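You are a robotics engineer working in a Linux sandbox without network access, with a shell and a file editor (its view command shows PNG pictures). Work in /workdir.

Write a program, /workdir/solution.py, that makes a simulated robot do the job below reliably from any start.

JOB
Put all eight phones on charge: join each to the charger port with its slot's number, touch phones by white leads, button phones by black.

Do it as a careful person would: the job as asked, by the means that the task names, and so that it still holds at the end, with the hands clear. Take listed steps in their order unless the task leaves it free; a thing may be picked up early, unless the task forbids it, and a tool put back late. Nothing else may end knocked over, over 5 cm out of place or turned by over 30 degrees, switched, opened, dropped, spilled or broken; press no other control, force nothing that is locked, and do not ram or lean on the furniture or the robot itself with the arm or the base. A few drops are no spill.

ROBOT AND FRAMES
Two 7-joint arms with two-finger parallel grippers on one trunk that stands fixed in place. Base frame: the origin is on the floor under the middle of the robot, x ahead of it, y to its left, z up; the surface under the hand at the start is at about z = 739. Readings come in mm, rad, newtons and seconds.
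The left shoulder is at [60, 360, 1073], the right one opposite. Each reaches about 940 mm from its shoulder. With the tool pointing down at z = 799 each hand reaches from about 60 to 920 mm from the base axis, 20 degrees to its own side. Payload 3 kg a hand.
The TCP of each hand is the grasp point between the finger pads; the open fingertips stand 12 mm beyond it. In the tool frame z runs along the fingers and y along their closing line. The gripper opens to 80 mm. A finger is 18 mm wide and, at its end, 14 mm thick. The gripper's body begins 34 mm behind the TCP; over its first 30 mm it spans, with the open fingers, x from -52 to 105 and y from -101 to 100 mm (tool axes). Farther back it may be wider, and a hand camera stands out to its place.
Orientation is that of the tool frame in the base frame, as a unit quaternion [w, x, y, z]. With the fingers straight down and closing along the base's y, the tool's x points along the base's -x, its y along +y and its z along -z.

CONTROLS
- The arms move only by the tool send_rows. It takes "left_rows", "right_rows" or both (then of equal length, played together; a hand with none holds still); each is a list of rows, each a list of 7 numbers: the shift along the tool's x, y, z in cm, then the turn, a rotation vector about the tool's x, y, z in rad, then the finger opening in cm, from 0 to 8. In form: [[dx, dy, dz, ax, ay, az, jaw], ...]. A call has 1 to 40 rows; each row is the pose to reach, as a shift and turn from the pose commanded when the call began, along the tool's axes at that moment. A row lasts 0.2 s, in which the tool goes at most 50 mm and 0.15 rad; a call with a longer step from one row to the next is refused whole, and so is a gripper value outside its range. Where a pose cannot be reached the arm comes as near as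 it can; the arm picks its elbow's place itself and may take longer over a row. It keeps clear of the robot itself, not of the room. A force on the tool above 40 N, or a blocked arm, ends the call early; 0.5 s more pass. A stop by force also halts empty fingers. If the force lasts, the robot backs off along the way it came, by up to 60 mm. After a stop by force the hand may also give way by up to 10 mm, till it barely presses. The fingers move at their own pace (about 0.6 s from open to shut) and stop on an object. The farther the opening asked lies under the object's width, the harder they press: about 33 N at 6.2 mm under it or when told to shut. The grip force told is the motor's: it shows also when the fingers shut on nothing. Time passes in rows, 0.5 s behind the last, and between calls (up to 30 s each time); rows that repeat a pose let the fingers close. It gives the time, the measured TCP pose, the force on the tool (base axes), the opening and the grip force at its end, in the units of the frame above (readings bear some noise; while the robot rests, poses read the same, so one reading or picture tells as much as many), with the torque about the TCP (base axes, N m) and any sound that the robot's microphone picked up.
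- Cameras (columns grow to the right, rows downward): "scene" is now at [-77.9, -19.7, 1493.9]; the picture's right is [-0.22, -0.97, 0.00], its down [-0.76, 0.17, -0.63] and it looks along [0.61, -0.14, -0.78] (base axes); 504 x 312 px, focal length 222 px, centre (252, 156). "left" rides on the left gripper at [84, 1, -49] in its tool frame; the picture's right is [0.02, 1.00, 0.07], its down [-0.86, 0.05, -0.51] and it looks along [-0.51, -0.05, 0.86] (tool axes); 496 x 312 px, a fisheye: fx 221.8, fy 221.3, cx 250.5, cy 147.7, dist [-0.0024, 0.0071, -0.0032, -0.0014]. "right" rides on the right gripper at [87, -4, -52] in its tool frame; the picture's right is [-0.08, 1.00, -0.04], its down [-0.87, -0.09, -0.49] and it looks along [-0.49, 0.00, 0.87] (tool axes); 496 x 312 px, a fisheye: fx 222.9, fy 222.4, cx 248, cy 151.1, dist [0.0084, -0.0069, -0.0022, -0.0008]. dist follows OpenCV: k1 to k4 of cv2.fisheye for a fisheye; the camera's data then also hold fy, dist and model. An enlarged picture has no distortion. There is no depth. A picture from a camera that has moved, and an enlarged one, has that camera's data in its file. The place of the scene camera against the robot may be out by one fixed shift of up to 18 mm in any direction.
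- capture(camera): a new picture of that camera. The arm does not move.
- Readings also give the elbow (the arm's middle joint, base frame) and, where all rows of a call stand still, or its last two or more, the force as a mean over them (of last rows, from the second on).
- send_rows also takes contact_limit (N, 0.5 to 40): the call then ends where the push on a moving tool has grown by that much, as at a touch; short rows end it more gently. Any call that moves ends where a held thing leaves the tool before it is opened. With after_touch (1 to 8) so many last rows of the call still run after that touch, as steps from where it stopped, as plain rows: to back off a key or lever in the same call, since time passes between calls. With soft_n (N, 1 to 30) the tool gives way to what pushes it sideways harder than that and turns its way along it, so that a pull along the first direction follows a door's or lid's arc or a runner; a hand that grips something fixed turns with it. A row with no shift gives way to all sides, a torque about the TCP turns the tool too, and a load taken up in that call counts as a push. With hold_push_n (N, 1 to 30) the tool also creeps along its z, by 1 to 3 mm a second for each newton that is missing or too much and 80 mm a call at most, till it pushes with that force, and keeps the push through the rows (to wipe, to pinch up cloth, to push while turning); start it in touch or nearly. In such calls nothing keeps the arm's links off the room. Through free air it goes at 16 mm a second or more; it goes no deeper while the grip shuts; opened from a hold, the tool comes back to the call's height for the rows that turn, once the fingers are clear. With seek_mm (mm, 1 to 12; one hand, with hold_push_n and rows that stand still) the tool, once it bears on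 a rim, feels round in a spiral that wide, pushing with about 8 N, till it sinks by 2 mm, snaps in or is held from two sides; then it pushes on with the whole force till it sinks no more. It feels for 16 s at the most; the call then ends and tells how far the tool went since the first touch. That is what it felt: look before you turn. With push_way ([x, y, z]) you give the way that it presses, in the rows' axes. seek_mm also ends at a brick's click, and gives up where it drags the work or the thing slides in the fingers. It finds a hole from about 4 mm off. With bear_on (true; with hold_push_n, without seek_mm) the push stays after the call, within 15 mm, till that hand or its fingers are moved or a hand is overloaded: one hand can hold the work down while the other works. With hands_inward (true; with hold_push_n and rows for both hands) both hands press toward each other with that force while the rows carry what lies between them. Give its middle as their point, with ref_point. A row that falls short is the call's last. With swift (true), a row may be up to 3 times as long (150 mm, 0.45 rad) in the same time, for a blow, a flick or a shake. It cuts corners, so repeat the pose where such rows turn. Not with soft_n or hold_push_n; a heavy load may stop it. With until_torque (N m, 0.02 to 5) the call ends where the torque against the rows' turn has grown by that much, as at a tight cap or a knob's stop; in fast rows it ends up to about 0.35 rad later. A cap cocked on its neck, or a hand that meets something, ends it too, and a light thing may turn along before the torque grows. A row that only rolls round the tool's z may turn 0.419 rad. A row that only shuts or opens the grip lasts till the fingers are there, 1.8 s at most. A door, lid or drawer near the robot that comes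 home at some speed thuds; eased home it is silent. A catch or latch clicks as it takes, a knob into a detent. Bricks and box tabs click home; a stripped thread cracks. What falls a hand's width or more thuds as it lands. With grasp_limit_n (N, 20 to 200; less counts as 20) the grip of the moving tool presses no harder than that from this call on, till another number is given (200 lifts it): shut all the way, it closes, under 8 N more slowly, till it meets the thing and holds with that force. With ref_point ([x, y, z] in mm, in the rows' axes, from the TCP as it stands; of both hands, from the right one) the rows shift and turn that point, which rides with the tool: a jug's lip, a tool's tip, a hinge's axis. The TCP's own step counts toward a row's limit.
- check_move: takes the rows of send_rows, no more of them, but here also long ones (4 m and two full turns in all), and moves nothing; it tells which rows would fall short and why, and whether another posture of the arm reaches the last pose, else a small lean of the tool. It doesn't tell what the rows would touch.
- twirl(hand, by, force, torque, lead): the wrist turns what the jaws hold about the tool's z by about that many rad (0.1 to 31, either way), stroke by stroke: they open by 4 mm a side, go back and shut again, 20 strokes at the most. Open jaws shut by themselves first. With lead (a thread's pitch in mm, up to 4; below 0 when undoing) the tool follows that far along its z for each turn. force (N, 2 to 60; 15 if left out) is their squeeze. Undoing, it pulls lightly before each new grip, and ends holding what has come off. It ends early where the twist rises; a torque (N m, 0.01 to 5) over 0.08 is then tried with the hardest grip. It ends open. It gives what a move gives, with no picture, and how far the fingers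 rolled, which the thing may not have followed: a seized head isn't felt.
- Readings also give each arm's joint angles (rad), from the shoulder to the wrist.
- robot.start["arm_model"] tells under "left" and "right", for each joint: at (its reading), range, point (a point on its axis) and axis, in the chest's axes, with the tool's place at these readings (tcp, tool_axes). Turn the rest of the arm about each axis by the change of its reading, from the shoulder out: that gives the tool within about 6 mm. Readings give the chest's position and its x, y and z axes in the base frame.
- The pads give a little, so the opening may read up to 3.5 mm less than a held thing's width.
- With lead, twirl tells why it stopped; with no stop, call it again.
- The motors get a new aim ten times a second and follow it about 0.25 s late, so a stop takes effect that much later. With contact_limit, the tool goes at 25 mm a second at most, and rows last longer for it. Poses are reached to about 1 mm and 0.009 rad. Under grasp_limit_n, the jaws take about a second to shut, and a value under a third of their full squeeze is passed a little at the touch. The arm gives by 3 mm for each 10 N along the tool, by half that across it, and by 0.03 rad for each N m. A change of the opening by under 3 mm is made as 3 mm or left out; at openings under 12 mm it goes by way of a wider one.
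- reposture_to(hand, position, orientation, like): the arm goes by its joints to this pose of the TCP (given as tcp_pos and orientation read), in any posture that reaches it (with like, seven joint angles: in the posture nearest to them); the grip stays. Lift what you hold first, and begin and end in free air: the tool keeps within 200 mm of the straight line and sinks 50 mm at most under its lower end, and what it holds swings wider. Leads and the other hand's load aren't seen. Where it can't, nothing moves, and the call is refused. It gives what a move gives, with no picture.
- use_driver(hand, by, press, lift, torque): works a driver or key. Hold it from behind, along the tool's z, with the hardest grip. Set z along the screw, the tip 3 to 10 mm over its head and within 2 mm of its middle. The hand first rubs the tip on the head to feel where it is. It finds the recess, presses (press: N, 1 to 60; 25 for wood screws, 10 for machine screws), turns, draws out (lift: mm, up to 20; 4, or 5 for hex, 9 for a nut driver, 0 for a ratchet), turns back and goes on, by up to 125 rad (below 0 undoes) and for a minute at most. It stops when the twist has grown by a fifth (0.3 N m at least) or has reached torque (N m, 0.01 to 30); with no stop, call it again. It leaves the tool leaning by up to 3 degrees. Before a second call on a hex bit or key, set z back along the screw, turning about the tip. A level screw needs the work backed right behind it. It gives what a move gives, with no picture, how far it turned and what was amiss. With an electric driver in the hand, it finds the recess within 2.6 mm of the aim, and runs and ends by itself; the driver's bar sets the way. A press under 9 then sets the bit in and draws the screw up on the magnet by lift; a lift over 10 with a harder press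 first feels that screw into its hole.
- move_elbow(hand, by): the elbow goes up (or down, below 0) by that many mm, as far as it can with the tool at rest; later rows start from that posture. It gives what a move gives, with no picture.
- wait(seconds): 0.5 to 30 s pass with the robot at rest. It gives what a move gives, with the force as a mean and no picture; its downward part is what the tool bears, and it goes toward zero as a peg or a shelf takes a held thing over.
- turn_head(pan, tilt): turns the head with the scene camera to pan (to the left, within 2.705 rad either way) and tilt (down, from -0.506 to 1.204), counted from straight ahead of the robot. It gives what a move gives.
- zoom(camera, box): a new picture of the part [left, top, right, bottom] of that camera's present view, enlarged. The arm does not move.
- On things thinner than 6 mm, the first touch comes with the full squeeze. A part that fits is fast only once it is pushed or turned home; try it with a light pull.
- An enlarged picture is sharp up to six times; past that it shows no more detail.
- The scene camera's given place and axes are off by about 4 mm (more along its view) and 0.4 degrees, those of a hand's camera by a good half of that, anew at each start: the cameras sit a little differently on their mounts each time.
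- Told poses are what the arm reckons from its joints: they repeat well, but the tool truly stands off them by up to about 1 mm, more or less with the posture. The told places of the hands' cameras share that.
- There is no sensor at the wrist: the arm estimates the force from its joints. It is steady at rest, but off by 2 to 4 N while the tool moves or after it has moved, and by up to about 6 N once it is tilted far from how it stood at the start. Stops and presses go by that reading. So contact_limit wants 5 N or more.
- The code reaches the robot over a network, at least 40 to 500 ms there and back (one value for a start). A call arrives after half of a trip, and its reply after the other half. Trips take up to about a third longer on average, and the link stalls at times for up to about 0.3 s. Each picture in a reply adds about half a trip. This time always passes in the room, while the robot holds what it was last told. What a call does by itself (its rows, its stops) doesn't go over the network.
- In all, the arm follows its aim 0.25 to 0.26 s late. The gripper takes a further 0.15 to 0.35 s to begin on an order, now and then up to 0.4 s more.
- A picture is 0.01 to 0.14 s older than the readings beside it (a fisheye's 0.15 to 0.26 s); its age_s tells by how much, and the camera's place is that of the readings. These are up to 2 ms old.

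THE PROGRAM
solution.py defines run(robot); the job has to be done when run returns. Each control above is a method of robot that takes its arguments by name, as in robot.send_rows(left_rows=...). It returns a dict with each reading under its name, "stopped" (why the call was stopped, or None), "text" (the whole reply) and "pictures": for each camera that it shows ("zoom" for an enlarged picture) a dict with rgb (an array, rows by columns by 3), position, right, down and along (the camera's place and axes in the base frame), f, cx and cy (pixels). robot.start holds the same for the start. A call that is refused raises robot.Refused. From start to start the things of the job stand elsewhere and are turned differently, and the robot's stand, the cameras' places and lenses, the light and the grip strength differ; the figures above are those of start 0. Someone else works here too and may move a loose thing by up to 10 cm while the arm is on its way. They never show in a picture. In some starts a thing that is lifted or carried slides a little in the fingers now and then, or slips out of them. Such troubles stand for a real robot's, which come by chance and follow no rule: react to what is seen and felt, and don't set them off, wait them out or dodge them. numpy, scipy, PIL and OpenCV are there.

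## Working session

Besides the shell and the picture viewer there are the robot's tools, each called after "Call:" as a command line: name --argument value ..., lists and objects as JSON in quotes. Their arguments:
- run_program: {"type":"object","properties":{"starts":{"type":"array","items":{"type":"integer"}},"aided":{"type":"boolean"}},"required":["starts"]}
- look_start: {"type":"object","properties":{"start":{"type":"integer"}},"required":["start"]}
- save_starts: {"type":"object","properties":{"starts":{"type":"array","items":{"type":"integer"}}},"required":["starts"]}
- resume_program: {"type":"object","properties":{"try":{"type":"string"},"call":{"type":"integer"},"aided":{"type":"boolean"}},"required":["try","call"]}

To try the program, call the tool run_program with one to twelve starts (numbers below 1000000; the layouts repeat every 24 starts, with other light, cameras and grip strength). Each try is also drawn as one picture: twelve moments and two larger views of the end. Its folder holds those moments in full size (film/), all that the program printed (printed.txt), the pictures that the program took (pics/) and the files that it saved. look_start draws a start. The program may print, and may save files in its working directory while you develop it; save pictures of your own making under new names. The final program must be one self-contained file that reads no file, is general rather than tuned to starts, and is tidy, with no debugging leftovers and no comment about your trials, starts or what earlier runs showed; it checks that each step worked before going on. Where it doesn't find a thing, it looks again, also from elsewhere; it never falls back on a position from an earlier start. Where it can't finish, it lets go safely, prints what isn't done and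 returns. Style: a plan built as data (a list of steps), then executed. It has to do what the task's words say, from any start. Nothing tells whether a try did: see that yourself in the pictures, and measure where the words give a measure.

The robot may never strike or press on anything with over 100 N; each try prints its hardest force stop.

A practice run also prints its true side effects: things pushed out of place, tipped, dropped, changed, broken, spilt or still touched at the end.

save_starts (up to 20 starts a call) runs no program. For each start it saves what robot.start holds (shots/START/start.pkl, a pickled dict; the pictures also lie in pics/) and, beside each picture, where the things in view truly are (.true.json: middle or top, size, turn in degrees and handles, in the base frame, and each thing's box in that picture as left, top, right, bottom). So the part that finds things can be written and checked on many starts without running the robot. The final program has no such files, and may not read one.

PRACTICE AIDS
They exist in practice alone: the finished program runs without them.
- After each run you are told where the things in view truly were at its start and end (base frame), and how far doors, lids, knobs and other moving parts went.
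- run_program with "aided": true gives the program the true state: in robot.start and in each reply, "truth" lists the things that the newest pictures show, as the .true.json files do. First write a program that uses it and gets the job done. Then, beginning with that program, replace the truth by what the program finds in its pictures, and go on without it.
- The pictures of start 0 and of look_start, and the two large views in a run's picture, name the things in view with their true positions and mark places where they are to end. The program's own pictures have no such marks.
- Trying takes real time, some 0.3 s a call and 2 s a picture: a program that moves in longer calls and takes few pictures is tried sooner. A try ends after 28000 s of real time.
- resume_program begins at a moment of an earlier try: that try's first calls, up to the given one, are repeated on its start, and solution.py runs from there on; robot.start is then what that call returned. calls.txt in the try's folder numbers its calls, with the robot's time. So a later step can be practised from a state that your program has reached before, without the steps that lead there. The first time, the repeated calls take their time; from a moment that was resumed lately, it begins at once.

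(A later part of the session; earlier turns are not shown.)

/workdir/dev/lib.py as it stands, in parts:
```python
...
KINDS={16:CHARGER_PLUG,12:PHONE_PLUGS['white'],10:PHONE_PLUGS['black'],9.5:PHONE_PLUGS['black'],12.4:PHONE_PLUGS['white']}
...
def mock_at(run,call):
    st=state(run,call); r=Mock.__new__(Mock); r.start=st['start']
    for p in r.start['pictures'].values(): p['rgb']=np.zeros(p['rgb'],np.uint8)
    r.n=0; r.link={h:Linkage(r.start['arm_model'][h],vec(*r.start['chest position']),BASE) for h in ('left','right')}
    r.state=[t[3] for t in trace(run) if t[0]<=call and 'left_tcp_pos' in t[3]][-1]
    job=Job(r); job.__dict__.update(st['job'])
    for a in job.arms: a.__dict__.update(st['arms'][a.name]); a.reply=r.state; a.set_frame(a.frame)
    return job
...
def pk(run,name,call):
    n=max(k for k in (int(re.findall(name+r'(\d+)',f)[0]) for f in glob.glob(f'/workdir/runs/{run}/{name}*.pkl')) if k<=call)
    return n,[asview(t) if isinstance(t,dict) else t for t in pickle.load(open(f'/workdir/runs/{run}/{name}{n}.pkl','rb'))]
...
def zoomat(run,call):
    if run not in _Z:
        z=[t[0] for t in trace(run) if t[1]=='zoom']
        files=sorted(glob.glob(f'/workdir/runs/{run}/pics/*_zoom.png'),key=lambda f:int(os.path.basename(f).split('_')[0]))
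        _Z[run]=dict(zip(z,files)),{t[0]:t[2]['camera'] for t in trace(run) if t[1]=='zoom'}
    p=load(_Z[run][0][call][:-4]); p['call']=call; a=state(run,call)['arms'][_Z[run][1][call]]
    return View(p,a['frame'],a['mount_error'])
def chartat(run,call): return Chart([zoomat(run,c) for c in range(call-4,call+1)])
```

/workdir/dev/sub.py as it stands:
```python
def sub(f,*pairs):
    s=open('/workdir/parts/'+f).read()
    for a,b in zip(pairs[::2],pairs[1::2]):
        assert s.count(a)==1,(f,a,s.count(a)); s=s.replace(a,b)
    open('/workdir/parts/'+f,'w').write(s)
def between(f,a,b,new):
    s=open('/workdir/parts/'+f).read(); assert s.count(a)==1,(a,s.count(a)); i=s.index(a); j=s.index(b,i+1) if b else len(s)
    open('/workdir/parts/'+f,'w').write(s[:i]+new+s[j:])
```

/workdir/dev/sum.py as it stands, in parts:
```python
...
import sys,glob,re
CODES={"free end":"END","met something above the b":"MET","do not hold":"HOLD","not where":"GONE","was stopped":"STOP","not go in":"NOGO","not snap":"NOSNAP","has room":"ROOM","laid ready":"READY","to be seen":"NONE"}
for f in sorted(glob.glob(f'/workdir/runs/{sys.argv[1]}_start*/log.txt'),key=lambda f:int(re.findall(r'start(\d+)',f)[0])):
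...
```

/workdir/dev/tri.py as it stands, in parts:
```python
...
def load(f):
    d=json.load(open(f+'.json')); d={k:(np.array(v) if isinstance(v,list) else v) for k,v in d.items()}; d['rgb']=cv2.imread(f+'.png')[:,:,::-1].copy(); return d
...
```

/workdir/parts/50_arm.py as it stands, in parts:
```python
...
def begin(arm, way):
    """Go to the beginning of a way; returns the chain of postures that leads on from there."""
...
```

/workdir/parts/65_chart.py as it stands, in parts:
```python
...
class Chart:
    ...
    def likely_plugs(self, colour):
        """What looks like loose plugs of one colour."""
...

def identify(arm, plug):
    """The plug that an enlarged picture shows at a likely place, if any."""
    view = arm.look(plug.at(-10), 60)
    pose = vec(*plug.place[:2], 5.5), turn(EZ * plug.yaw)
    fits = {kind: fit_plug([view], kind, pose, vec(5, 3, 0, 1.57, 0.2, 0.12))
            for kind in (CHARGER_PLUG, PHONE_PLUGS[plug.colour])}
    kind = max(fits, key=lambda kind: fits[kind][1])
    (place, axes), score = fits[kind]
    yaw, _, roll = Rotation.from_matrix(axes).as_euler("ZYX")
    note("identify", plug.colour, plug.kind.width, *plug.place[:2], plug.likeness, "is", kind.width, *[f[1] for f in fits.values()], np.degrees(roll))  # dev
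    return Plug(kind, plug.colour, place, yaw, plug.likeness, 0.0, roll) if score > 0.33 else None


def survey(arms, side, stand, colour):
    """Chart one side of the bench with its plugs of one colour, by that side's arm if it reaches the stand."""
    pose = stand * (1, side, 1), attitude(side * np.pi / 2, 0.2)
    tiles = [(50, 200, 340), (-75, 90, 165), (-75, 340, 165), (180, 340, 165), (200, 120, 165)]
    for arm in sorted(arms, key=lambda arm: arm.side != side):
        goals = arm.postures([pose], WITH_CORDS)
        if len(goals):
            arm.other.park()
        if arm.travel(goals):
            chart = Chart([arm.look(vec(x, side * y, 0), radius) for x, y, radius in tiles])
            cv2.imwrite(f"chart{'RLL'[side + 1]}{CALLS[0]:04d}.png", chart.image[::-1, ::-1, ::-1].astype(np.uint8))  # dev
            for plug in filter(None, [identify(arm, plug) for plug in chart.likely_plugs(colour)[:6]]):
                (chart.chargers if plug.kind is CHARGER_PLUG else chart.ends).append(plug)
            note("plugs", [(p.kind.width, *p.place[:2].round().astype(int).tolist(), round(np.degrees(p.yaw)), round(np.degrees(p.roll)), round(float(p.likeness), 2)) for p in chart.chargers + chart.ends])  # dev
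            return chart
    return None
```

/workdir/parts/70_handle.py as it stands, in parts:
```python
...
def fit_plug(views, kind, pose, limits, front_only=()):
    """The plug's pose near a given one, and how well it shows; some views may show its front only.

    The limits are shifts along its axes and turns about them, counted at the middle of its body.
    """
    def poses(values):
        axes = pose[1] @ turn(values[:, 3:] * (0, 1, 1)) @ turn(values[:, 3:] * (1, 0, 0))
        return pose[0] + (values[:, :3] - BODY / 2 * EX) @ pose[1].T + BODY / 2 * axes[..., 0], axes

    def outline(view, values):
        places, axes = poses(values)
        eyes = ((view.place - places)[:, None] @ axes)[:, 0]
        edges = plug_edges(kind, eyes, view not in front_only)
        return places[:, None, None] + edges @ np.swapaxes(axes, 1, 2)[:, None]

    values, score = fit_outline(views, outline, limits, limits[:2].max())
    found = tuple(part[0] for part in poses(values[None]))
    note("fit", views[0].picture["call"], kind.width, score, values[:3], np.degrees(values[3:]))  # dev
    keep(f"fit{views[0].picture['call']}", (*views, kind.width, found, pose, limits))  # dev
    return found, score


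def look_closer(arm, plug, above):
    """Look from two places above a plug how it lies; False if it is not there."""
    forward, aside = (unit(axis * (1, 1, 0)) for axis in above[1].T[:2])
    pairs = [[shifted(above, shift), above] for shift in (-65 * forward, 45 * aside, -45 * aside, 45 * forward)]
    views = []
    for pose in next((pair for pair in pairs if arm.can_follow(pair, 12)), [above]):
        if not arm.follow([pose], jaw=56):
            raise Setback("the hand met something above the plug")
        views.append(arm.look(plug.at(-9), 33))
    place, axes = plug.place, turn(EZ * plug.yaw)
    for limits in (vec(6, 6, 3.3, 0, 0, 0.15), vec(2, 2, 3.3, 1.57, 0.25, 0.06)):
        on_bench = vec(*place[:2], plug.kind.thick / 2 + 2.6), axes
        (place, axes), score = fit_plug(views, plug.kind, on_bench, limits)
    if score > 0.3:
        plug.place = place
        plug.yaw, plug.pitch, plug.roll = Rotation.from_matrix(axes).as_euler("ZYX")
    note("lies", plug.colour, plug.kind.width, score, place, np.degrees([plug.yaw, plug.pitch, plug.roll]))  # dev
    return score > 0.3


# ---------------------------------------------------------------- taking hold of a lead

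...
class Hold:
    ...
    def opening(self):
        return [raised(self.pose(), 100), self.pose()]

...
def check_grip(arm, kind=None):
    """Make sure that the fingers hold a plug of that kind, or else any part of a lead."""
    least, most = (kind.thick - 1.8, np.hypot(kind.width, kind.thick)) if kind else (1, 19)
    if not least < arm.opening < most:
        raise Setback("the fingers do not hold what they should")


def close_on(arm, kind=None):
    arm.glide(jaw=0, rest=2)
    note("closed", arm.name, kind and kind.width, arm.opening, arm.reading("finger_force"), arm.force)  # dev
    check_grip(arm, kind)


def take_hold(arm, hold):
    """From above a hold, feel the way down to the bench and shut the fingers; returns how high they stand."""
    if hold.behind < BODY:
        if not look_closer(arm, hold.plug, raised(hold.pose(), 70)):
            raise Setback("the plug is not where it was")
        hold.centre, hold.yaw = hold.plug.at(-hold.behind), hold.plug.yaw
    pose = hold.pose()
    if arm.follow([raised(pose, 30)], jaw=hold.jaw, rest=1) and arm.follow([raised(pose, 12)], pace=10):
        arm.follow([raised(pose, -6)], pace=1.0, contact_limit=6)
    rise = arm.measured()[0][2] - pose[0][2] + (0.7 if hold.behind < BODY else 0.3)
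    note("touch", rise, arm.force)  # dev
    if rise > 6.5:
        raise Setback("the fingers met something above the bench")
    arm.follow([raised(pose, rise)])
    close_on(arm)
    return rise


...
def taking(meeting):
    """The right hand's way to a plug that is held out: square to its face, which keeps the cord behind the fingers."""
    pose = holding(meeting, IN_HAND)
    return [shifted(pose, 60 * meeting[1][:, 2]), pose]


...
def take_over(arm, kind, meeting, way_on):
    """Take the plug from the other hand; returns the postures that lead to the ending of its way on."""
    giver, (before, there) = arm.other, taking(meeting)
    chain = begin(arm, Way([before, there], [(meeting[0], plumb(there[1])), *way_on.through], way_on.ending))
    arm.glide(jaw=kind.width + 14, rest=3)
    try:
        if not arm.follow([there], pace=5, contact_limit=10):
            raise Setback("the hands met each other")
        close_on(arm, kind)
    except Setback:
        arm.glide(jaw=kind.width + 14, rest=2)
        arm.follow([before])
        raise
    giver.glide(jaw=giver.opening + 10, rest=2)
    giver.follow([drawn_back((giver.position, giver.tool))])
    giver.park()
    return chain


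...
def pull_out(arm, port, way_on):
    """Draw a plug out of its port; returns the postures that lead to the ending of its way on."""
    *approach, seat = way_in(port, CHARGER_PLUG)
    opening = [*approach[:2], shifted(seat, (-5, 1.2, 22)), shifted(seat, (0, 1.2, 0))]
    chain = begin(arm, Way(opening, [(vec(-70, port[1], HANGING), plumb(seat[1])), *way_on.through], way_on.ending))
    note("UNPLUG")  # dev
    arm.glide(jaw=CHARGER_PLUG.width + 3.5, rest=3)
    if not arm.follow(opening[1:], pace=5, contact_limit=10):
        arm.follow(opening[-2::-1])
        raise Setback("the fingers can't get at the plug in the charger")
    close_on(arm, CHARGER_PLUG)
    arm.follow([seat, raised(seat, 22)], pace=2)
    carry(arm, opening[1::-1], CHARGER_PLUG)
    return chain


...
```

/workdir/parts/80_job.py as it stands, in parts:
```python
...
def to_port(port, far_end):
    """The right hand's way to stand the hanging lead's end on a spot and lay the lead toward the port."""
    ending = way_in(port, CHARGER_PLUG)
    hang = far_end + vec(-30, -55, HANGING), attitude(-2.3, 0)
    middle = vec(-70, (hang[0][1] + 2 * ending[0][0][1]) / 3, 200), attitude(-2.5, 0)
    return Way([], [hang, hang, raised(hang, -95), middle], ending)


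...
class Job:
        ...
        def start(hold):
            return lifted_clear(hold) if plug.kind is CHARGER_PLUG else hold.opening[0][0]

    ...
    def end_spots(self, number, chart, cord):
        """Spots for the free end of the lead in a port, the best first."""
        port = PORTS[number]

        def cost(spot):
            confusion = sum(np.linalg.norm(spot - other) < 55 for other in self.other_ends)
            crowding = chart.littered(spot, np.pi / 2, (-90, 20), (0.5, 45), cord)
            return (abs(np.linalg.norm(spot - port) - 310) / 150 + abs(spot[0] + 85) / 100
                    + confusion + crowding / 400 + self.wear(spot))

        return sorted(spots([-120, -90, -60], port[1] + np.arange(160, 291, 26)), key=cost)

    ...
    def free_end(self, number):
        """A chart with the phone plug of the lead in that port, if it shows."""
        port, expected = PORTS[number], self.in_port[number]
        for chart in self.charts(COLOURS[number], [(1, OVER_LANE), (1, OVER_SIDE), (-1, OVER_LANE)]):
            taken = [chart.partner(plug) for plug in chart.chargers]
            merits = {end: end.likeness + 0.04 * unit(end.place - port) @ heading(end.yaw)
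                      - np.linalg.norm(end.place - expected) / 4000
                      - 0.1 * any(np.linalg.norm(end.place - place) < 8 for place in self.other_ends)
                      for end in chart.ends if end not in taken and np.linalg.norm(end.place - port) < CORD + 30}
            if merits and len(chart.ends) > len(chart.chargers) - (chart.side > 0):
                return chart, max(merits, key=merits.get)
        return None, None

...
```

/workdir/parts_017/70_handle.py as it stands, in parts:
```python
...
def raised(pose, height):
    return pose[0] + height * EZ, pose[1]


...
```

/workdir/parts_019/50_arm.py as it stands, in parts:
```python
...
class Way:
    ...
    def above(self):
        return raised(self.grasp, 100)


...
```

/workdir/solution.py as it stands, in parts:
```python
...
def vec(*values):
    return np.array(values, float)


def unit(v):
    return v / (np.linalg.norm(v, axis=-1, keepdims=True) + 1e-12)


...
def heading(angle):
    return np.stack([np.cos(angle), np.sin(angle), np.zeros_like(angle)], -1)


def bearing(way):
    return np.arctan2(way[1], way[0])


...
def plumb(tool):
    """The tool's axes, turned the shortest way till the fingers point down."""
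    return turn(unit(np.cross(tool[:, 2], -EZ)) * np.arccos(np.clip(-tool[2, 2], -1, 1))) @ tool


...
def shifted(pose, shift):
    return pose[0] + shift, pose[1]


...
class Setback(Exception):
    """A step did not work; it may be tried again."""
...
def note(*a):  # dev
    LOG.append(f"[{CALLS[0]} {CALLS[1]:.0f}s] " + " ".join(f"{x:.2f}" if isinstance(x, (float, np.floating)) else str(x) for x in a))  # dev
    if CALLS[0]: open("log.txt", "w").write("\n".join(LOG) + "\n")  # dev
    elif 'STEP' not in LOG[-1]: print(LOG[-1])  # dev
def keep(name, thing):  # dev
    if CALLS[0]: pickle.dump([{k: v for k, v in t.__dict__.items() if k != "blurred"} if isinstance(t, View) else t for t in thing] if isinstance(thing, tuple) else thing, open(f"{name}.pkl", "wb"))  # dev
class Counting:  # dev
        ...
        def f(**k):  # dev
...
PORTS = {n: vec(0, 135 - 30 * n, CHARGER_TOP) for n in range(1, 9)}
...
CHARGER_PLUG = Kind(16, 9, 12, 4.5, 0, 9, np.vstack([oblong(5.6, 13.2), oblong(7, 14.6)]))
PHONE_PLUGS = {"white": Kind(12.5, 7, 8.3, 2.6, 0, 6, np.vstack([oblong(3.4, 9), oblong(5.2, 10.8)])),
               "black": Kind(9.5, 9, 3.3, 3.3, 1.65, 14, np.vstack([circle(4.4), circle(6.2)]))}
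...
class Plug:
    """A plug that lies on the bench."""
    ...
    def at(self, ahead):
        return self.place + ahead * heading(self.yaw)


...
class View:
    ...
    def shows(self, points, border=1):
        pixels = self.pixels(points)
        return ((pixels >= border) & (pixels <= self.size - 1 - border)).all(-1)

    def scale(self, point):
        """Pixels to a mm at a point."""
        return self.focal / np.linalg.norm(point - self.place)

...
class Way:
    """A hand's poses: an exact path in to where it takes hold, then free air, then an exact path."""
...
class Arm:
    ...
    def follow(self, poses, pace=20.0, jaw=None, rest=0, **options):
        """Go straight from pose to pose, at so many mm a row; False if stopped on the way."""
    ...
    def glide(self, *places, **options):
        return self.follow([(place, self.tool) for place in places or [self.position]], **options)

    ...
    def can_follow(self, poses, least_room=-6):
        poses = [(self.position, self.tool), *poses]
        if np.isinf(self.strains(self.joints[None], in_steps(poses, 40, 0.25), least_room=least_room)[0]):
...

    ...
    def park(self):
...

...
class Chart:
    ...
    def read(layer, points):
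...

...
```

```bash
cd /workdir && cat > /tmp/e.py <<'EOF'
exec(open('/workdir/dev/sub.py').read())
sub('80_job.py','''            merits = {end: end.likeness + 0.04 * unit(end.place - port) @ heading(end.yaw)
                      - np.linalg.norm(end.place - expected) / 4000
                      - 0.1 * any(np.linalg.norm(end.place - place) < 8 for place in self.other_ends)
                      for end''','''            taken += [end for end in chart.ends for place in self.other_ends if np.linalg.norm(end.place - place) < 8]
            merits = {end: end.likeness + 0.1 * unit(end.place - port) @ heading(end.yaw)
                      - np.linalg.norm(end.place - expected) / 4000
                      for end''','''        port = PORTS[number]
        self.left.park()
        chain = pull_out(self.right, port, to_port(port, self.in_port[number]))
        far_end = self.in_port.pop(number)
''','''        port, far_end = PORTS[number], self.in_port[number]
        self.left.park()
        self.right.heard = ""
        try:
            chain = pull_out(self.right, port, to_port(port, far_end))
        finally:
            if "pop" in self.right.heard:
                del self.in_port[number]
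''')
sub('70_handle.py','''    arm.glide(jaw=CHARGER_PLUG.width + 3.5, rest=3)
    if not arm.follow(opening[1:], pace=5, contact_limit=10):
        arm.follow(opening[-2::-1])
        raise Setback("the fingers can't get at the plug in the charger")
    close_on(arm, CHARGER_PLUG)
''','''    reach_and_close(arm, opening, CHARGER_PLUG, 3.5)
''','''    giver, (before, there) = arm.other, taking(meeting)
    chain = begin(arm, Way([before, there], [(meeting[0], plumb(there[1])), *way_on.through], way_on.ending))
    arm.glide(jaw=kind.width + 14, rest=3)
    try:
        if not arm.follow([there], pace=5, contact_limit=10):
            raise Setback("the hands met each other")
        close_on(arm, kind)
    except Setback:
        arm.glide(jaw=kind.width + 14, rest=2)
        arm.follow([before])
        raise
''','''    giver, opening = arm.other, taking(meeting)
    chain = begin(arm, Way(opening, [(meeting[0], plumb(opening[0][1])), *way_on.through], way_on.ending))
    reach_and_close(arm, opening, kind, 14)
''','''def take_hold(arm, hold):''','''def reach_and_close(arm, poses, kind, play):
    """Go along the poses and shut the fingers on a plug, or else draw back."""
    arm.glide(jaw=kind.width + play, rest=3)
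    try:
        if not arm.follow(poses[1:], pace=5, contact_limit=10):
            raise Setback("the fingers met something on their way to the plug")
        close_on(arm, kind)
    except Setback:
        arm.glide(jaw=kind.width + play, rest=2)
        arm.follow(poses[-2::-1])
        raise


def take_hold(arm, hold):''')
EOF
python /tmp/e.py && cat > /tmp/v.py <<'EOF'
exec(open('/workdir/dev/lib.py').read())
class A:
    def __init__(s,vs): s.vs=vs
    def look(s,P,r): return max(s.vs,key=lambda v:v.scale(P)*v.shows(P,35))
r='022_start6'; _n=note; note=lambda *a:_n(*a) if a[0]!='fit' else None
for r,c,col in ((r,1572,'white'),('022_start7',1870,'white'),('022_start7',1911,'white'),('022_start3',1398,'white'),('022_start7',363,'black')):
    a=A([zoomat(r,k) for k in range(c-3,c+1)]); t=time.time()
    for p in chartat(r,c).likely_plugs(col): identify(a,p)
    print(time.time()-t)
EOF
python /tmp/v.py; cat > dev/x_anew.py <<'EOF'
_fe = Job.free_end
def _free_end(self, number):
    if number in (7, 3) and number not in self.__dict__.setdefault("faked", []) and self.robot.start["head pan, tilt"][0] > -0.15:
        self.faked.append(number); return None, None
    return _fe(self, number)
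Job.free_end = _free_end
EOF
python -c "
import pickle
print([(s,pickle.load(open(f'shots/{s}/start.pkl','rb'))['head pan, tilt'][0]) for s in range(12)])"; python dev/mk.py dev/x_anew.py; python - <<'EOF'
import ast,builtins
src=open('/workdir/solution.py').read(); t=ast.parse(src)
names={n.id for n in ast.walk(t) if isinstance(n,ast.Name) and isinstance(n.ctx,ast.Load)}
defs={n.id for n in ast.walk(t) if isinstance(n,ast.Name) and not isinstance(n.ctx,ast.Load)}|{n.name for n in ast.walk(t) if isinstance(n,(ast.FunctionDef,ast.ClassDef,ast.ExceptHandler))}|{a.arg for a in ast.walk(t) if isinstance(a,ast.arg)}|{(a.asname or a.name) for a in ast.walk(t) if isinstance(a,ast.alias)}
print(names-defs-set(dir(builtins)))
EOF
```

```text
[0 0s] identify white 12.50 7.33 409.86 0.97 is 12.50 0.66 0.71 9.02
[0 0s] identify white 16 -109.63 391.67 0.97 is 16 0.70 0.69 -81.98
[0 0s] identify white 16 4.29 222.88 0.97 is 16 0.72 0.68 -91.06
[0 0s] identify white 12.50 -117.57 147.42 0.90 is 12.50 0.53 0.54 1.28
[0 0s] identify white 12.50 -124.98 -104.84 0.79 is 12.50 0.33 0.37 49.58
4.46652364730835
[0 0s] identify white 12.50 76.48 241.08 0.94 is 12.50 0.67 0.72 -3.98
[0 0s] identify white 12.50 32.20 244.69 0.76 is 16 0.64 0.62 -9.15
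1.7877745628356934
[0 0s] identify white 16 -143.70 404.63 0.97 is 16 0.76 0.58 -9.46
[0 0s] identify white 12.50 -96.15 205.78 0.94 is 12.50 0.63 0.70 -3.83
[0 0s] identify white 16 -136.12 -90.40 0.76 is 12.50 0.45 0.46 -7.31
2.4511382579803467
[0 0s] identify white 12.50 -96.35 294.77 0.98 is 12.50 0.73 0.76 -73.96
[0 0s] identify white 12.50 19.44 437.71 0.79 is 12.50 0.06 0.07 0.00
1.6477046012878418
[0 0s] identify black 16 -119.86 -115.42 0.97 is 16 0.60 0.40 -0.48
[0 0s] identify black 16 -108.01 -203.06 0.91 is 16 0.57 0.42 11.46
[0 0s] identify black 9.50 -84.00 -93.22 0.88 is 16 0.52 0.52 84.41
[0 0s] identify black 16 -66.67 -198.12 0.87 is 9.50 0.52 0.59 6.20
[0 0s] identify black 9.50 -111.02 -70.15 0.77 is 16 0.55 0.52 61.86
[0 0s] identify black 16 -57.13 98.93 0.75 is 16 0.31 0.28 41.39
[0 0s] identify black 9.50 -53.55 -291.98 0.72 is 16 0.37 0.35 -83.70
5.249322414398193
[(0, -0.225), (1, -0.358), (2, 0.045), (3, -0.016), (4, -0.241), (5, -0.349), (6, -0.173), (7, -0.127), (8, -0.138), (9, -0.059), (10, -0.164), (11, -0.133)]
set()
```

```bash
cd /workdir && cat > /tmp/e.py <<'EOF'
exec(open('/workdir/dev/sub.py').read())
between('70_handle.py','def look_closer','# ---------------------------------------------------------------- taking hold','''def recognise(views, plug, *stages):
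    """The lying plug that the views show near a supposed one, fitted within ever closer limits, and how well."""
    fits = []
    for kind in (CHARGER_PLUG, PHONE_PLUGS[plug.colour]):
        place, axes = plug.pose
        for limits in stages:
            (place, axes), score = fit_plug(views, kind, (vec(*place[:2], 6.5), axes), limits)
        yaw, pitch, roll = Rotation.from_matrix(axes).as_euler("ZYX")
        fits.append((Plug(kind, plug.colour, place, yaw, plug.likeness, pitch, roll), score))
    best = max(fits, key=lambda fit: fit[1])[0]; note("identify" if len(stages) == 1 else "lies", plug.colour, plug.kind.width, plug.likeness, "is", best.kind.width, *[f[1] for f in fits], best.place, np.degrees([best.yaw, best.pitch, best.roll]))  # dev
    return max(fits, key=lambda fit: fit[1] + 0.005 * (fit[0].kind is plug.kind))


def look_closer(arm, plug, above):
    """The plug as it shows from two places above it."""
    forward, aside = (unit(axis * (1, 1, 0)) for axis in above[1].T[:2])
    shifts = [-55 * forward + 25 * aside, -55 * forward - 25 * aside, 45 * aside, -45 * aside, 45 * forward]
    views = []
    for pose in next((pair for pair in ([shifted(above, shift), above] for shift in shifts)
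                      if arm.can_follow(pair, 12)), [above]):
        if not arm.follow([pose], jaw=70):
            raise Setback("the hand met something above the plug")
        views.append(arm.look(plug.at(-9), 36))
    plug, score = recognise(views, plug, vec(7, 6, 3.3, 0.8, 0, 0.15), vec(2, 2, 3.3, 1.57, 0.25, 0.06))
    if score < 0.3:
        raise Setback("the plug is not where it was")
    return plug


''')
sub('70_handle.py','''def take_hold(arm, hold):''','''def take_hold(arm, hold, kind=None):''','''        if not look_closer(arm, hold.plug, raised(hold.pose(), 70)):
            raise Setback("the plug is not where it was")
        hold.centre, hold.yaw = hold.plug.at(-hold.behind), hold.plug.yaw
''','''        plug = hold.plug = look_closer(arm, hold.plug, raised(hold.pose(), 70))
        hold.centre, hold.yaw, hold.jaw = plug.at(-hold.behind), plug.yaw, plug.kind.width + 9
        if kind not in (None, plug.kind):
            raise Setback("the plug is of another kind")
''','''    close_on(arm)
    return rise''','''    close_on(arm, kind)
    return rise''','''    take_hold(arm, hold)
    check_grip(arm, kind)
''','''    take_hold(arm, hold, kind)
''',"""    keep(f"fit{views[0].picture['call']}", (""","""    keep(f"fit{views[0].picture['call']}" if pose[1][2, 0] < -0.8 else f"lie{kind.width:.0f}_{views[0].picture['call']}", (""")
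between('65_chart.py','def identify','def survey','')
sub('65_chart.py','''            for plug in filter(None, [identify(arm, plug) for plug in chart.likely_plugs(colour)[:6]]):
                (chart.chargers if plug.kind is CHARGER_PLUG else chart.ends).append(plug)
''','''            for likely in chart.likely_plugs(colour)[:6]:
                plug, score = recognise([arm.look(likely.at(-10), 60)], likely, vec(5, 3, 0, 1.57, 0.2, 0.12))
                if plug.likeness + score > 1.25:
                    (chart.chargers if plug.kind is CHARGER_PLUG else chart.ends).append(replace(plug, pitch=0.0))
''')
EOF
python /tmp/e.py && cat > dev/chk.py <<'EOF'
import ast,builtins
src=open('/workdir/solution.py').read(); t=ast.parse(src)
names={n.id for n in ast.walk(t) if isinstance(n,ast.Name) and isinstance(n.ctx,ast.Load)}
defs={n.id for n in ast.walk(t) if isinstance(n,ast.Name) and not isinstance(n.ctx,ast.Load)}|{n.name for n in ast.walk(t) if isinstance(n,(ast.FunctionDef,ast.ClassDef,ast.ExceptHandler))}|{a.arg for a in ast.walk(t) if isinstance(a,ast.arg)}|{(a.asname or a.name) for a in ast.walk(t) if isinstance(a,ast.alias)}
attrs={n.attr for n in ast.walk(t) if isinstance(n,ast.Attribute)}
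print('undefined',names-defs-set(dir(builtins)),'unused',defs-names-attrs)
EOF
cat > /tmp/v.py <<'EOF'
exec(open('/workdir/dev/lib.py').read())
_n=note; note=lambda *a:_n(*a) if a[0]!='fit' else None
for s,c,col in ((3,1405,'white'),(6,989,'white'),(7,1245,'black'),(7,378,'black'),(6,278,'black'),(6,1432,'white'),(6,1544,'white')):
    n,d=pk(f'022_start{s}','fit',c); *views,w,found,pose,lim=d
    recognise(views,Plug(KINDS[w],col,found[0]+vec(2,-2,0),bearing(found[1][:,0])+.05),vec(7, 6, 3.3, 0.8, 0, 0.15), vec(2, 2, 3.3, 1.57, 0.25, 0.06))
job=mock_at('022_start3',45); L=job.left
for sh in (vec(-65,0,0),vec(-55,25,0),vec(0,45,0)):
    p=vec(0,0,77)-sh; d=p-L.lens_place; print(sh,[ (L.lens_place+d*(z-L.lens_place[2])/d[2]).round() for z in (12,)], np.degrees(np.arctan2(*(d@L.lens_axes)[1:])))
EOF
python /tmp/v.py; sed -i 's/"not where":"GONE"/"not where":"GONE","another kind":"KIND"/' dev/sum.py; python dev/mk.py dev/x_anew.py && python dev/chk.py
```

```text
[0 0s] lies white 12.50 1.00 is 12.50 0.35 0.35 [-90.86 287.85   6.57] [126.18   2.29   4.58]
[0 0s] lies white 16 1.00 is 16 0.63 0.36 [-83.35 155.4    5.3 ] [63.04  8.95 -1.63]
[0 0s] lies black 9.50 1.00 is 9.50 0.23 0.46 [-83.44 106.47   4.96] [129.6   -0.86  84.32]
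[0 0s] lies black 16 1.00 is 16 0.51 0.25 [-119.34 -116.39    5.13] [122.49  -3.92   1.88]
[0 0s] lies black 9.50 1.00 is 9.50 0.26 0.43 [-119.35  131.8     5.33] [109.77   0.43  -5.94]
[0 0s] lies white 12.50 1.00 is 12.50 0.41 0.51 [-79.74 354.03   4.33] [107.35   2.23  -0.09]
[0 0s] lies white 12.50 1.00 is 12.50 0.45 0.57 [-45.13 225.26   4.48] [-51.6   19.78  -7.23]
[-65.   0.   0.] [array([74.,  1., 12.])] -30.145385900476036
[-55.  25.   0.] [array([ 69., -11.,  12.])] -26.002504092889616
[ 0. 45.  0.] [array([ 42., -21.,  12.])] -5.45515232936387
undefined set() unused {None, 'clear_view', 'connect', 'attempt', '__init__', '__getattr__', '_', 'time'}
```

```bash
cd /workdir && sed -i 's/vec(7, 6, 3.3, 0.8, 0, 0.15)/vec(7, 6, 3.3, 1.57, 0.2, 0.15)/' parts/70_handle.py /tmp/v.py && python /tmp/v.py | head -7 && python dev/mk.py dev/x_anew.py
```

```text
[0 0s] lies white 12.50 1.00 is 12.50 0.37 0.54 [-94.64 293.46   5.73] [118.87   2.29  97.4 ]
[0 0s] lies white 16 1.00 is 16 0.63 0.36 [-83.34 155.41   5.3 ] [63.04  8.95 -1.62]
[0 0s] lies black 9.50 1.00 is 9.50 0.35 0.45 [-83.67 106.25   5.02] [130.24  -1.74 -88.  ]
[0 0s] lies black 16 1.00 is 16 0.51 0.25 [-119.23 -116.55    4.72] [122.36  -3.22   1.74]
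[0 0s] lies black 9.50 1.00 is 9.50 0.34 0.43 [-119.47  132.1     6.63] [109.8   -2.4   -5.31]
[0 0s] lies white 12.50 1.00 is 12.50 0.41 0.51 [-79.79 354.5    5.88] [107.27  -2.51  -0.19]
[0 0s] lies white 12.50 1.00 is 12.50 0.45 0.60 [-45.13 225.26   4.47] [-51.6   19.86  -7.23]
```

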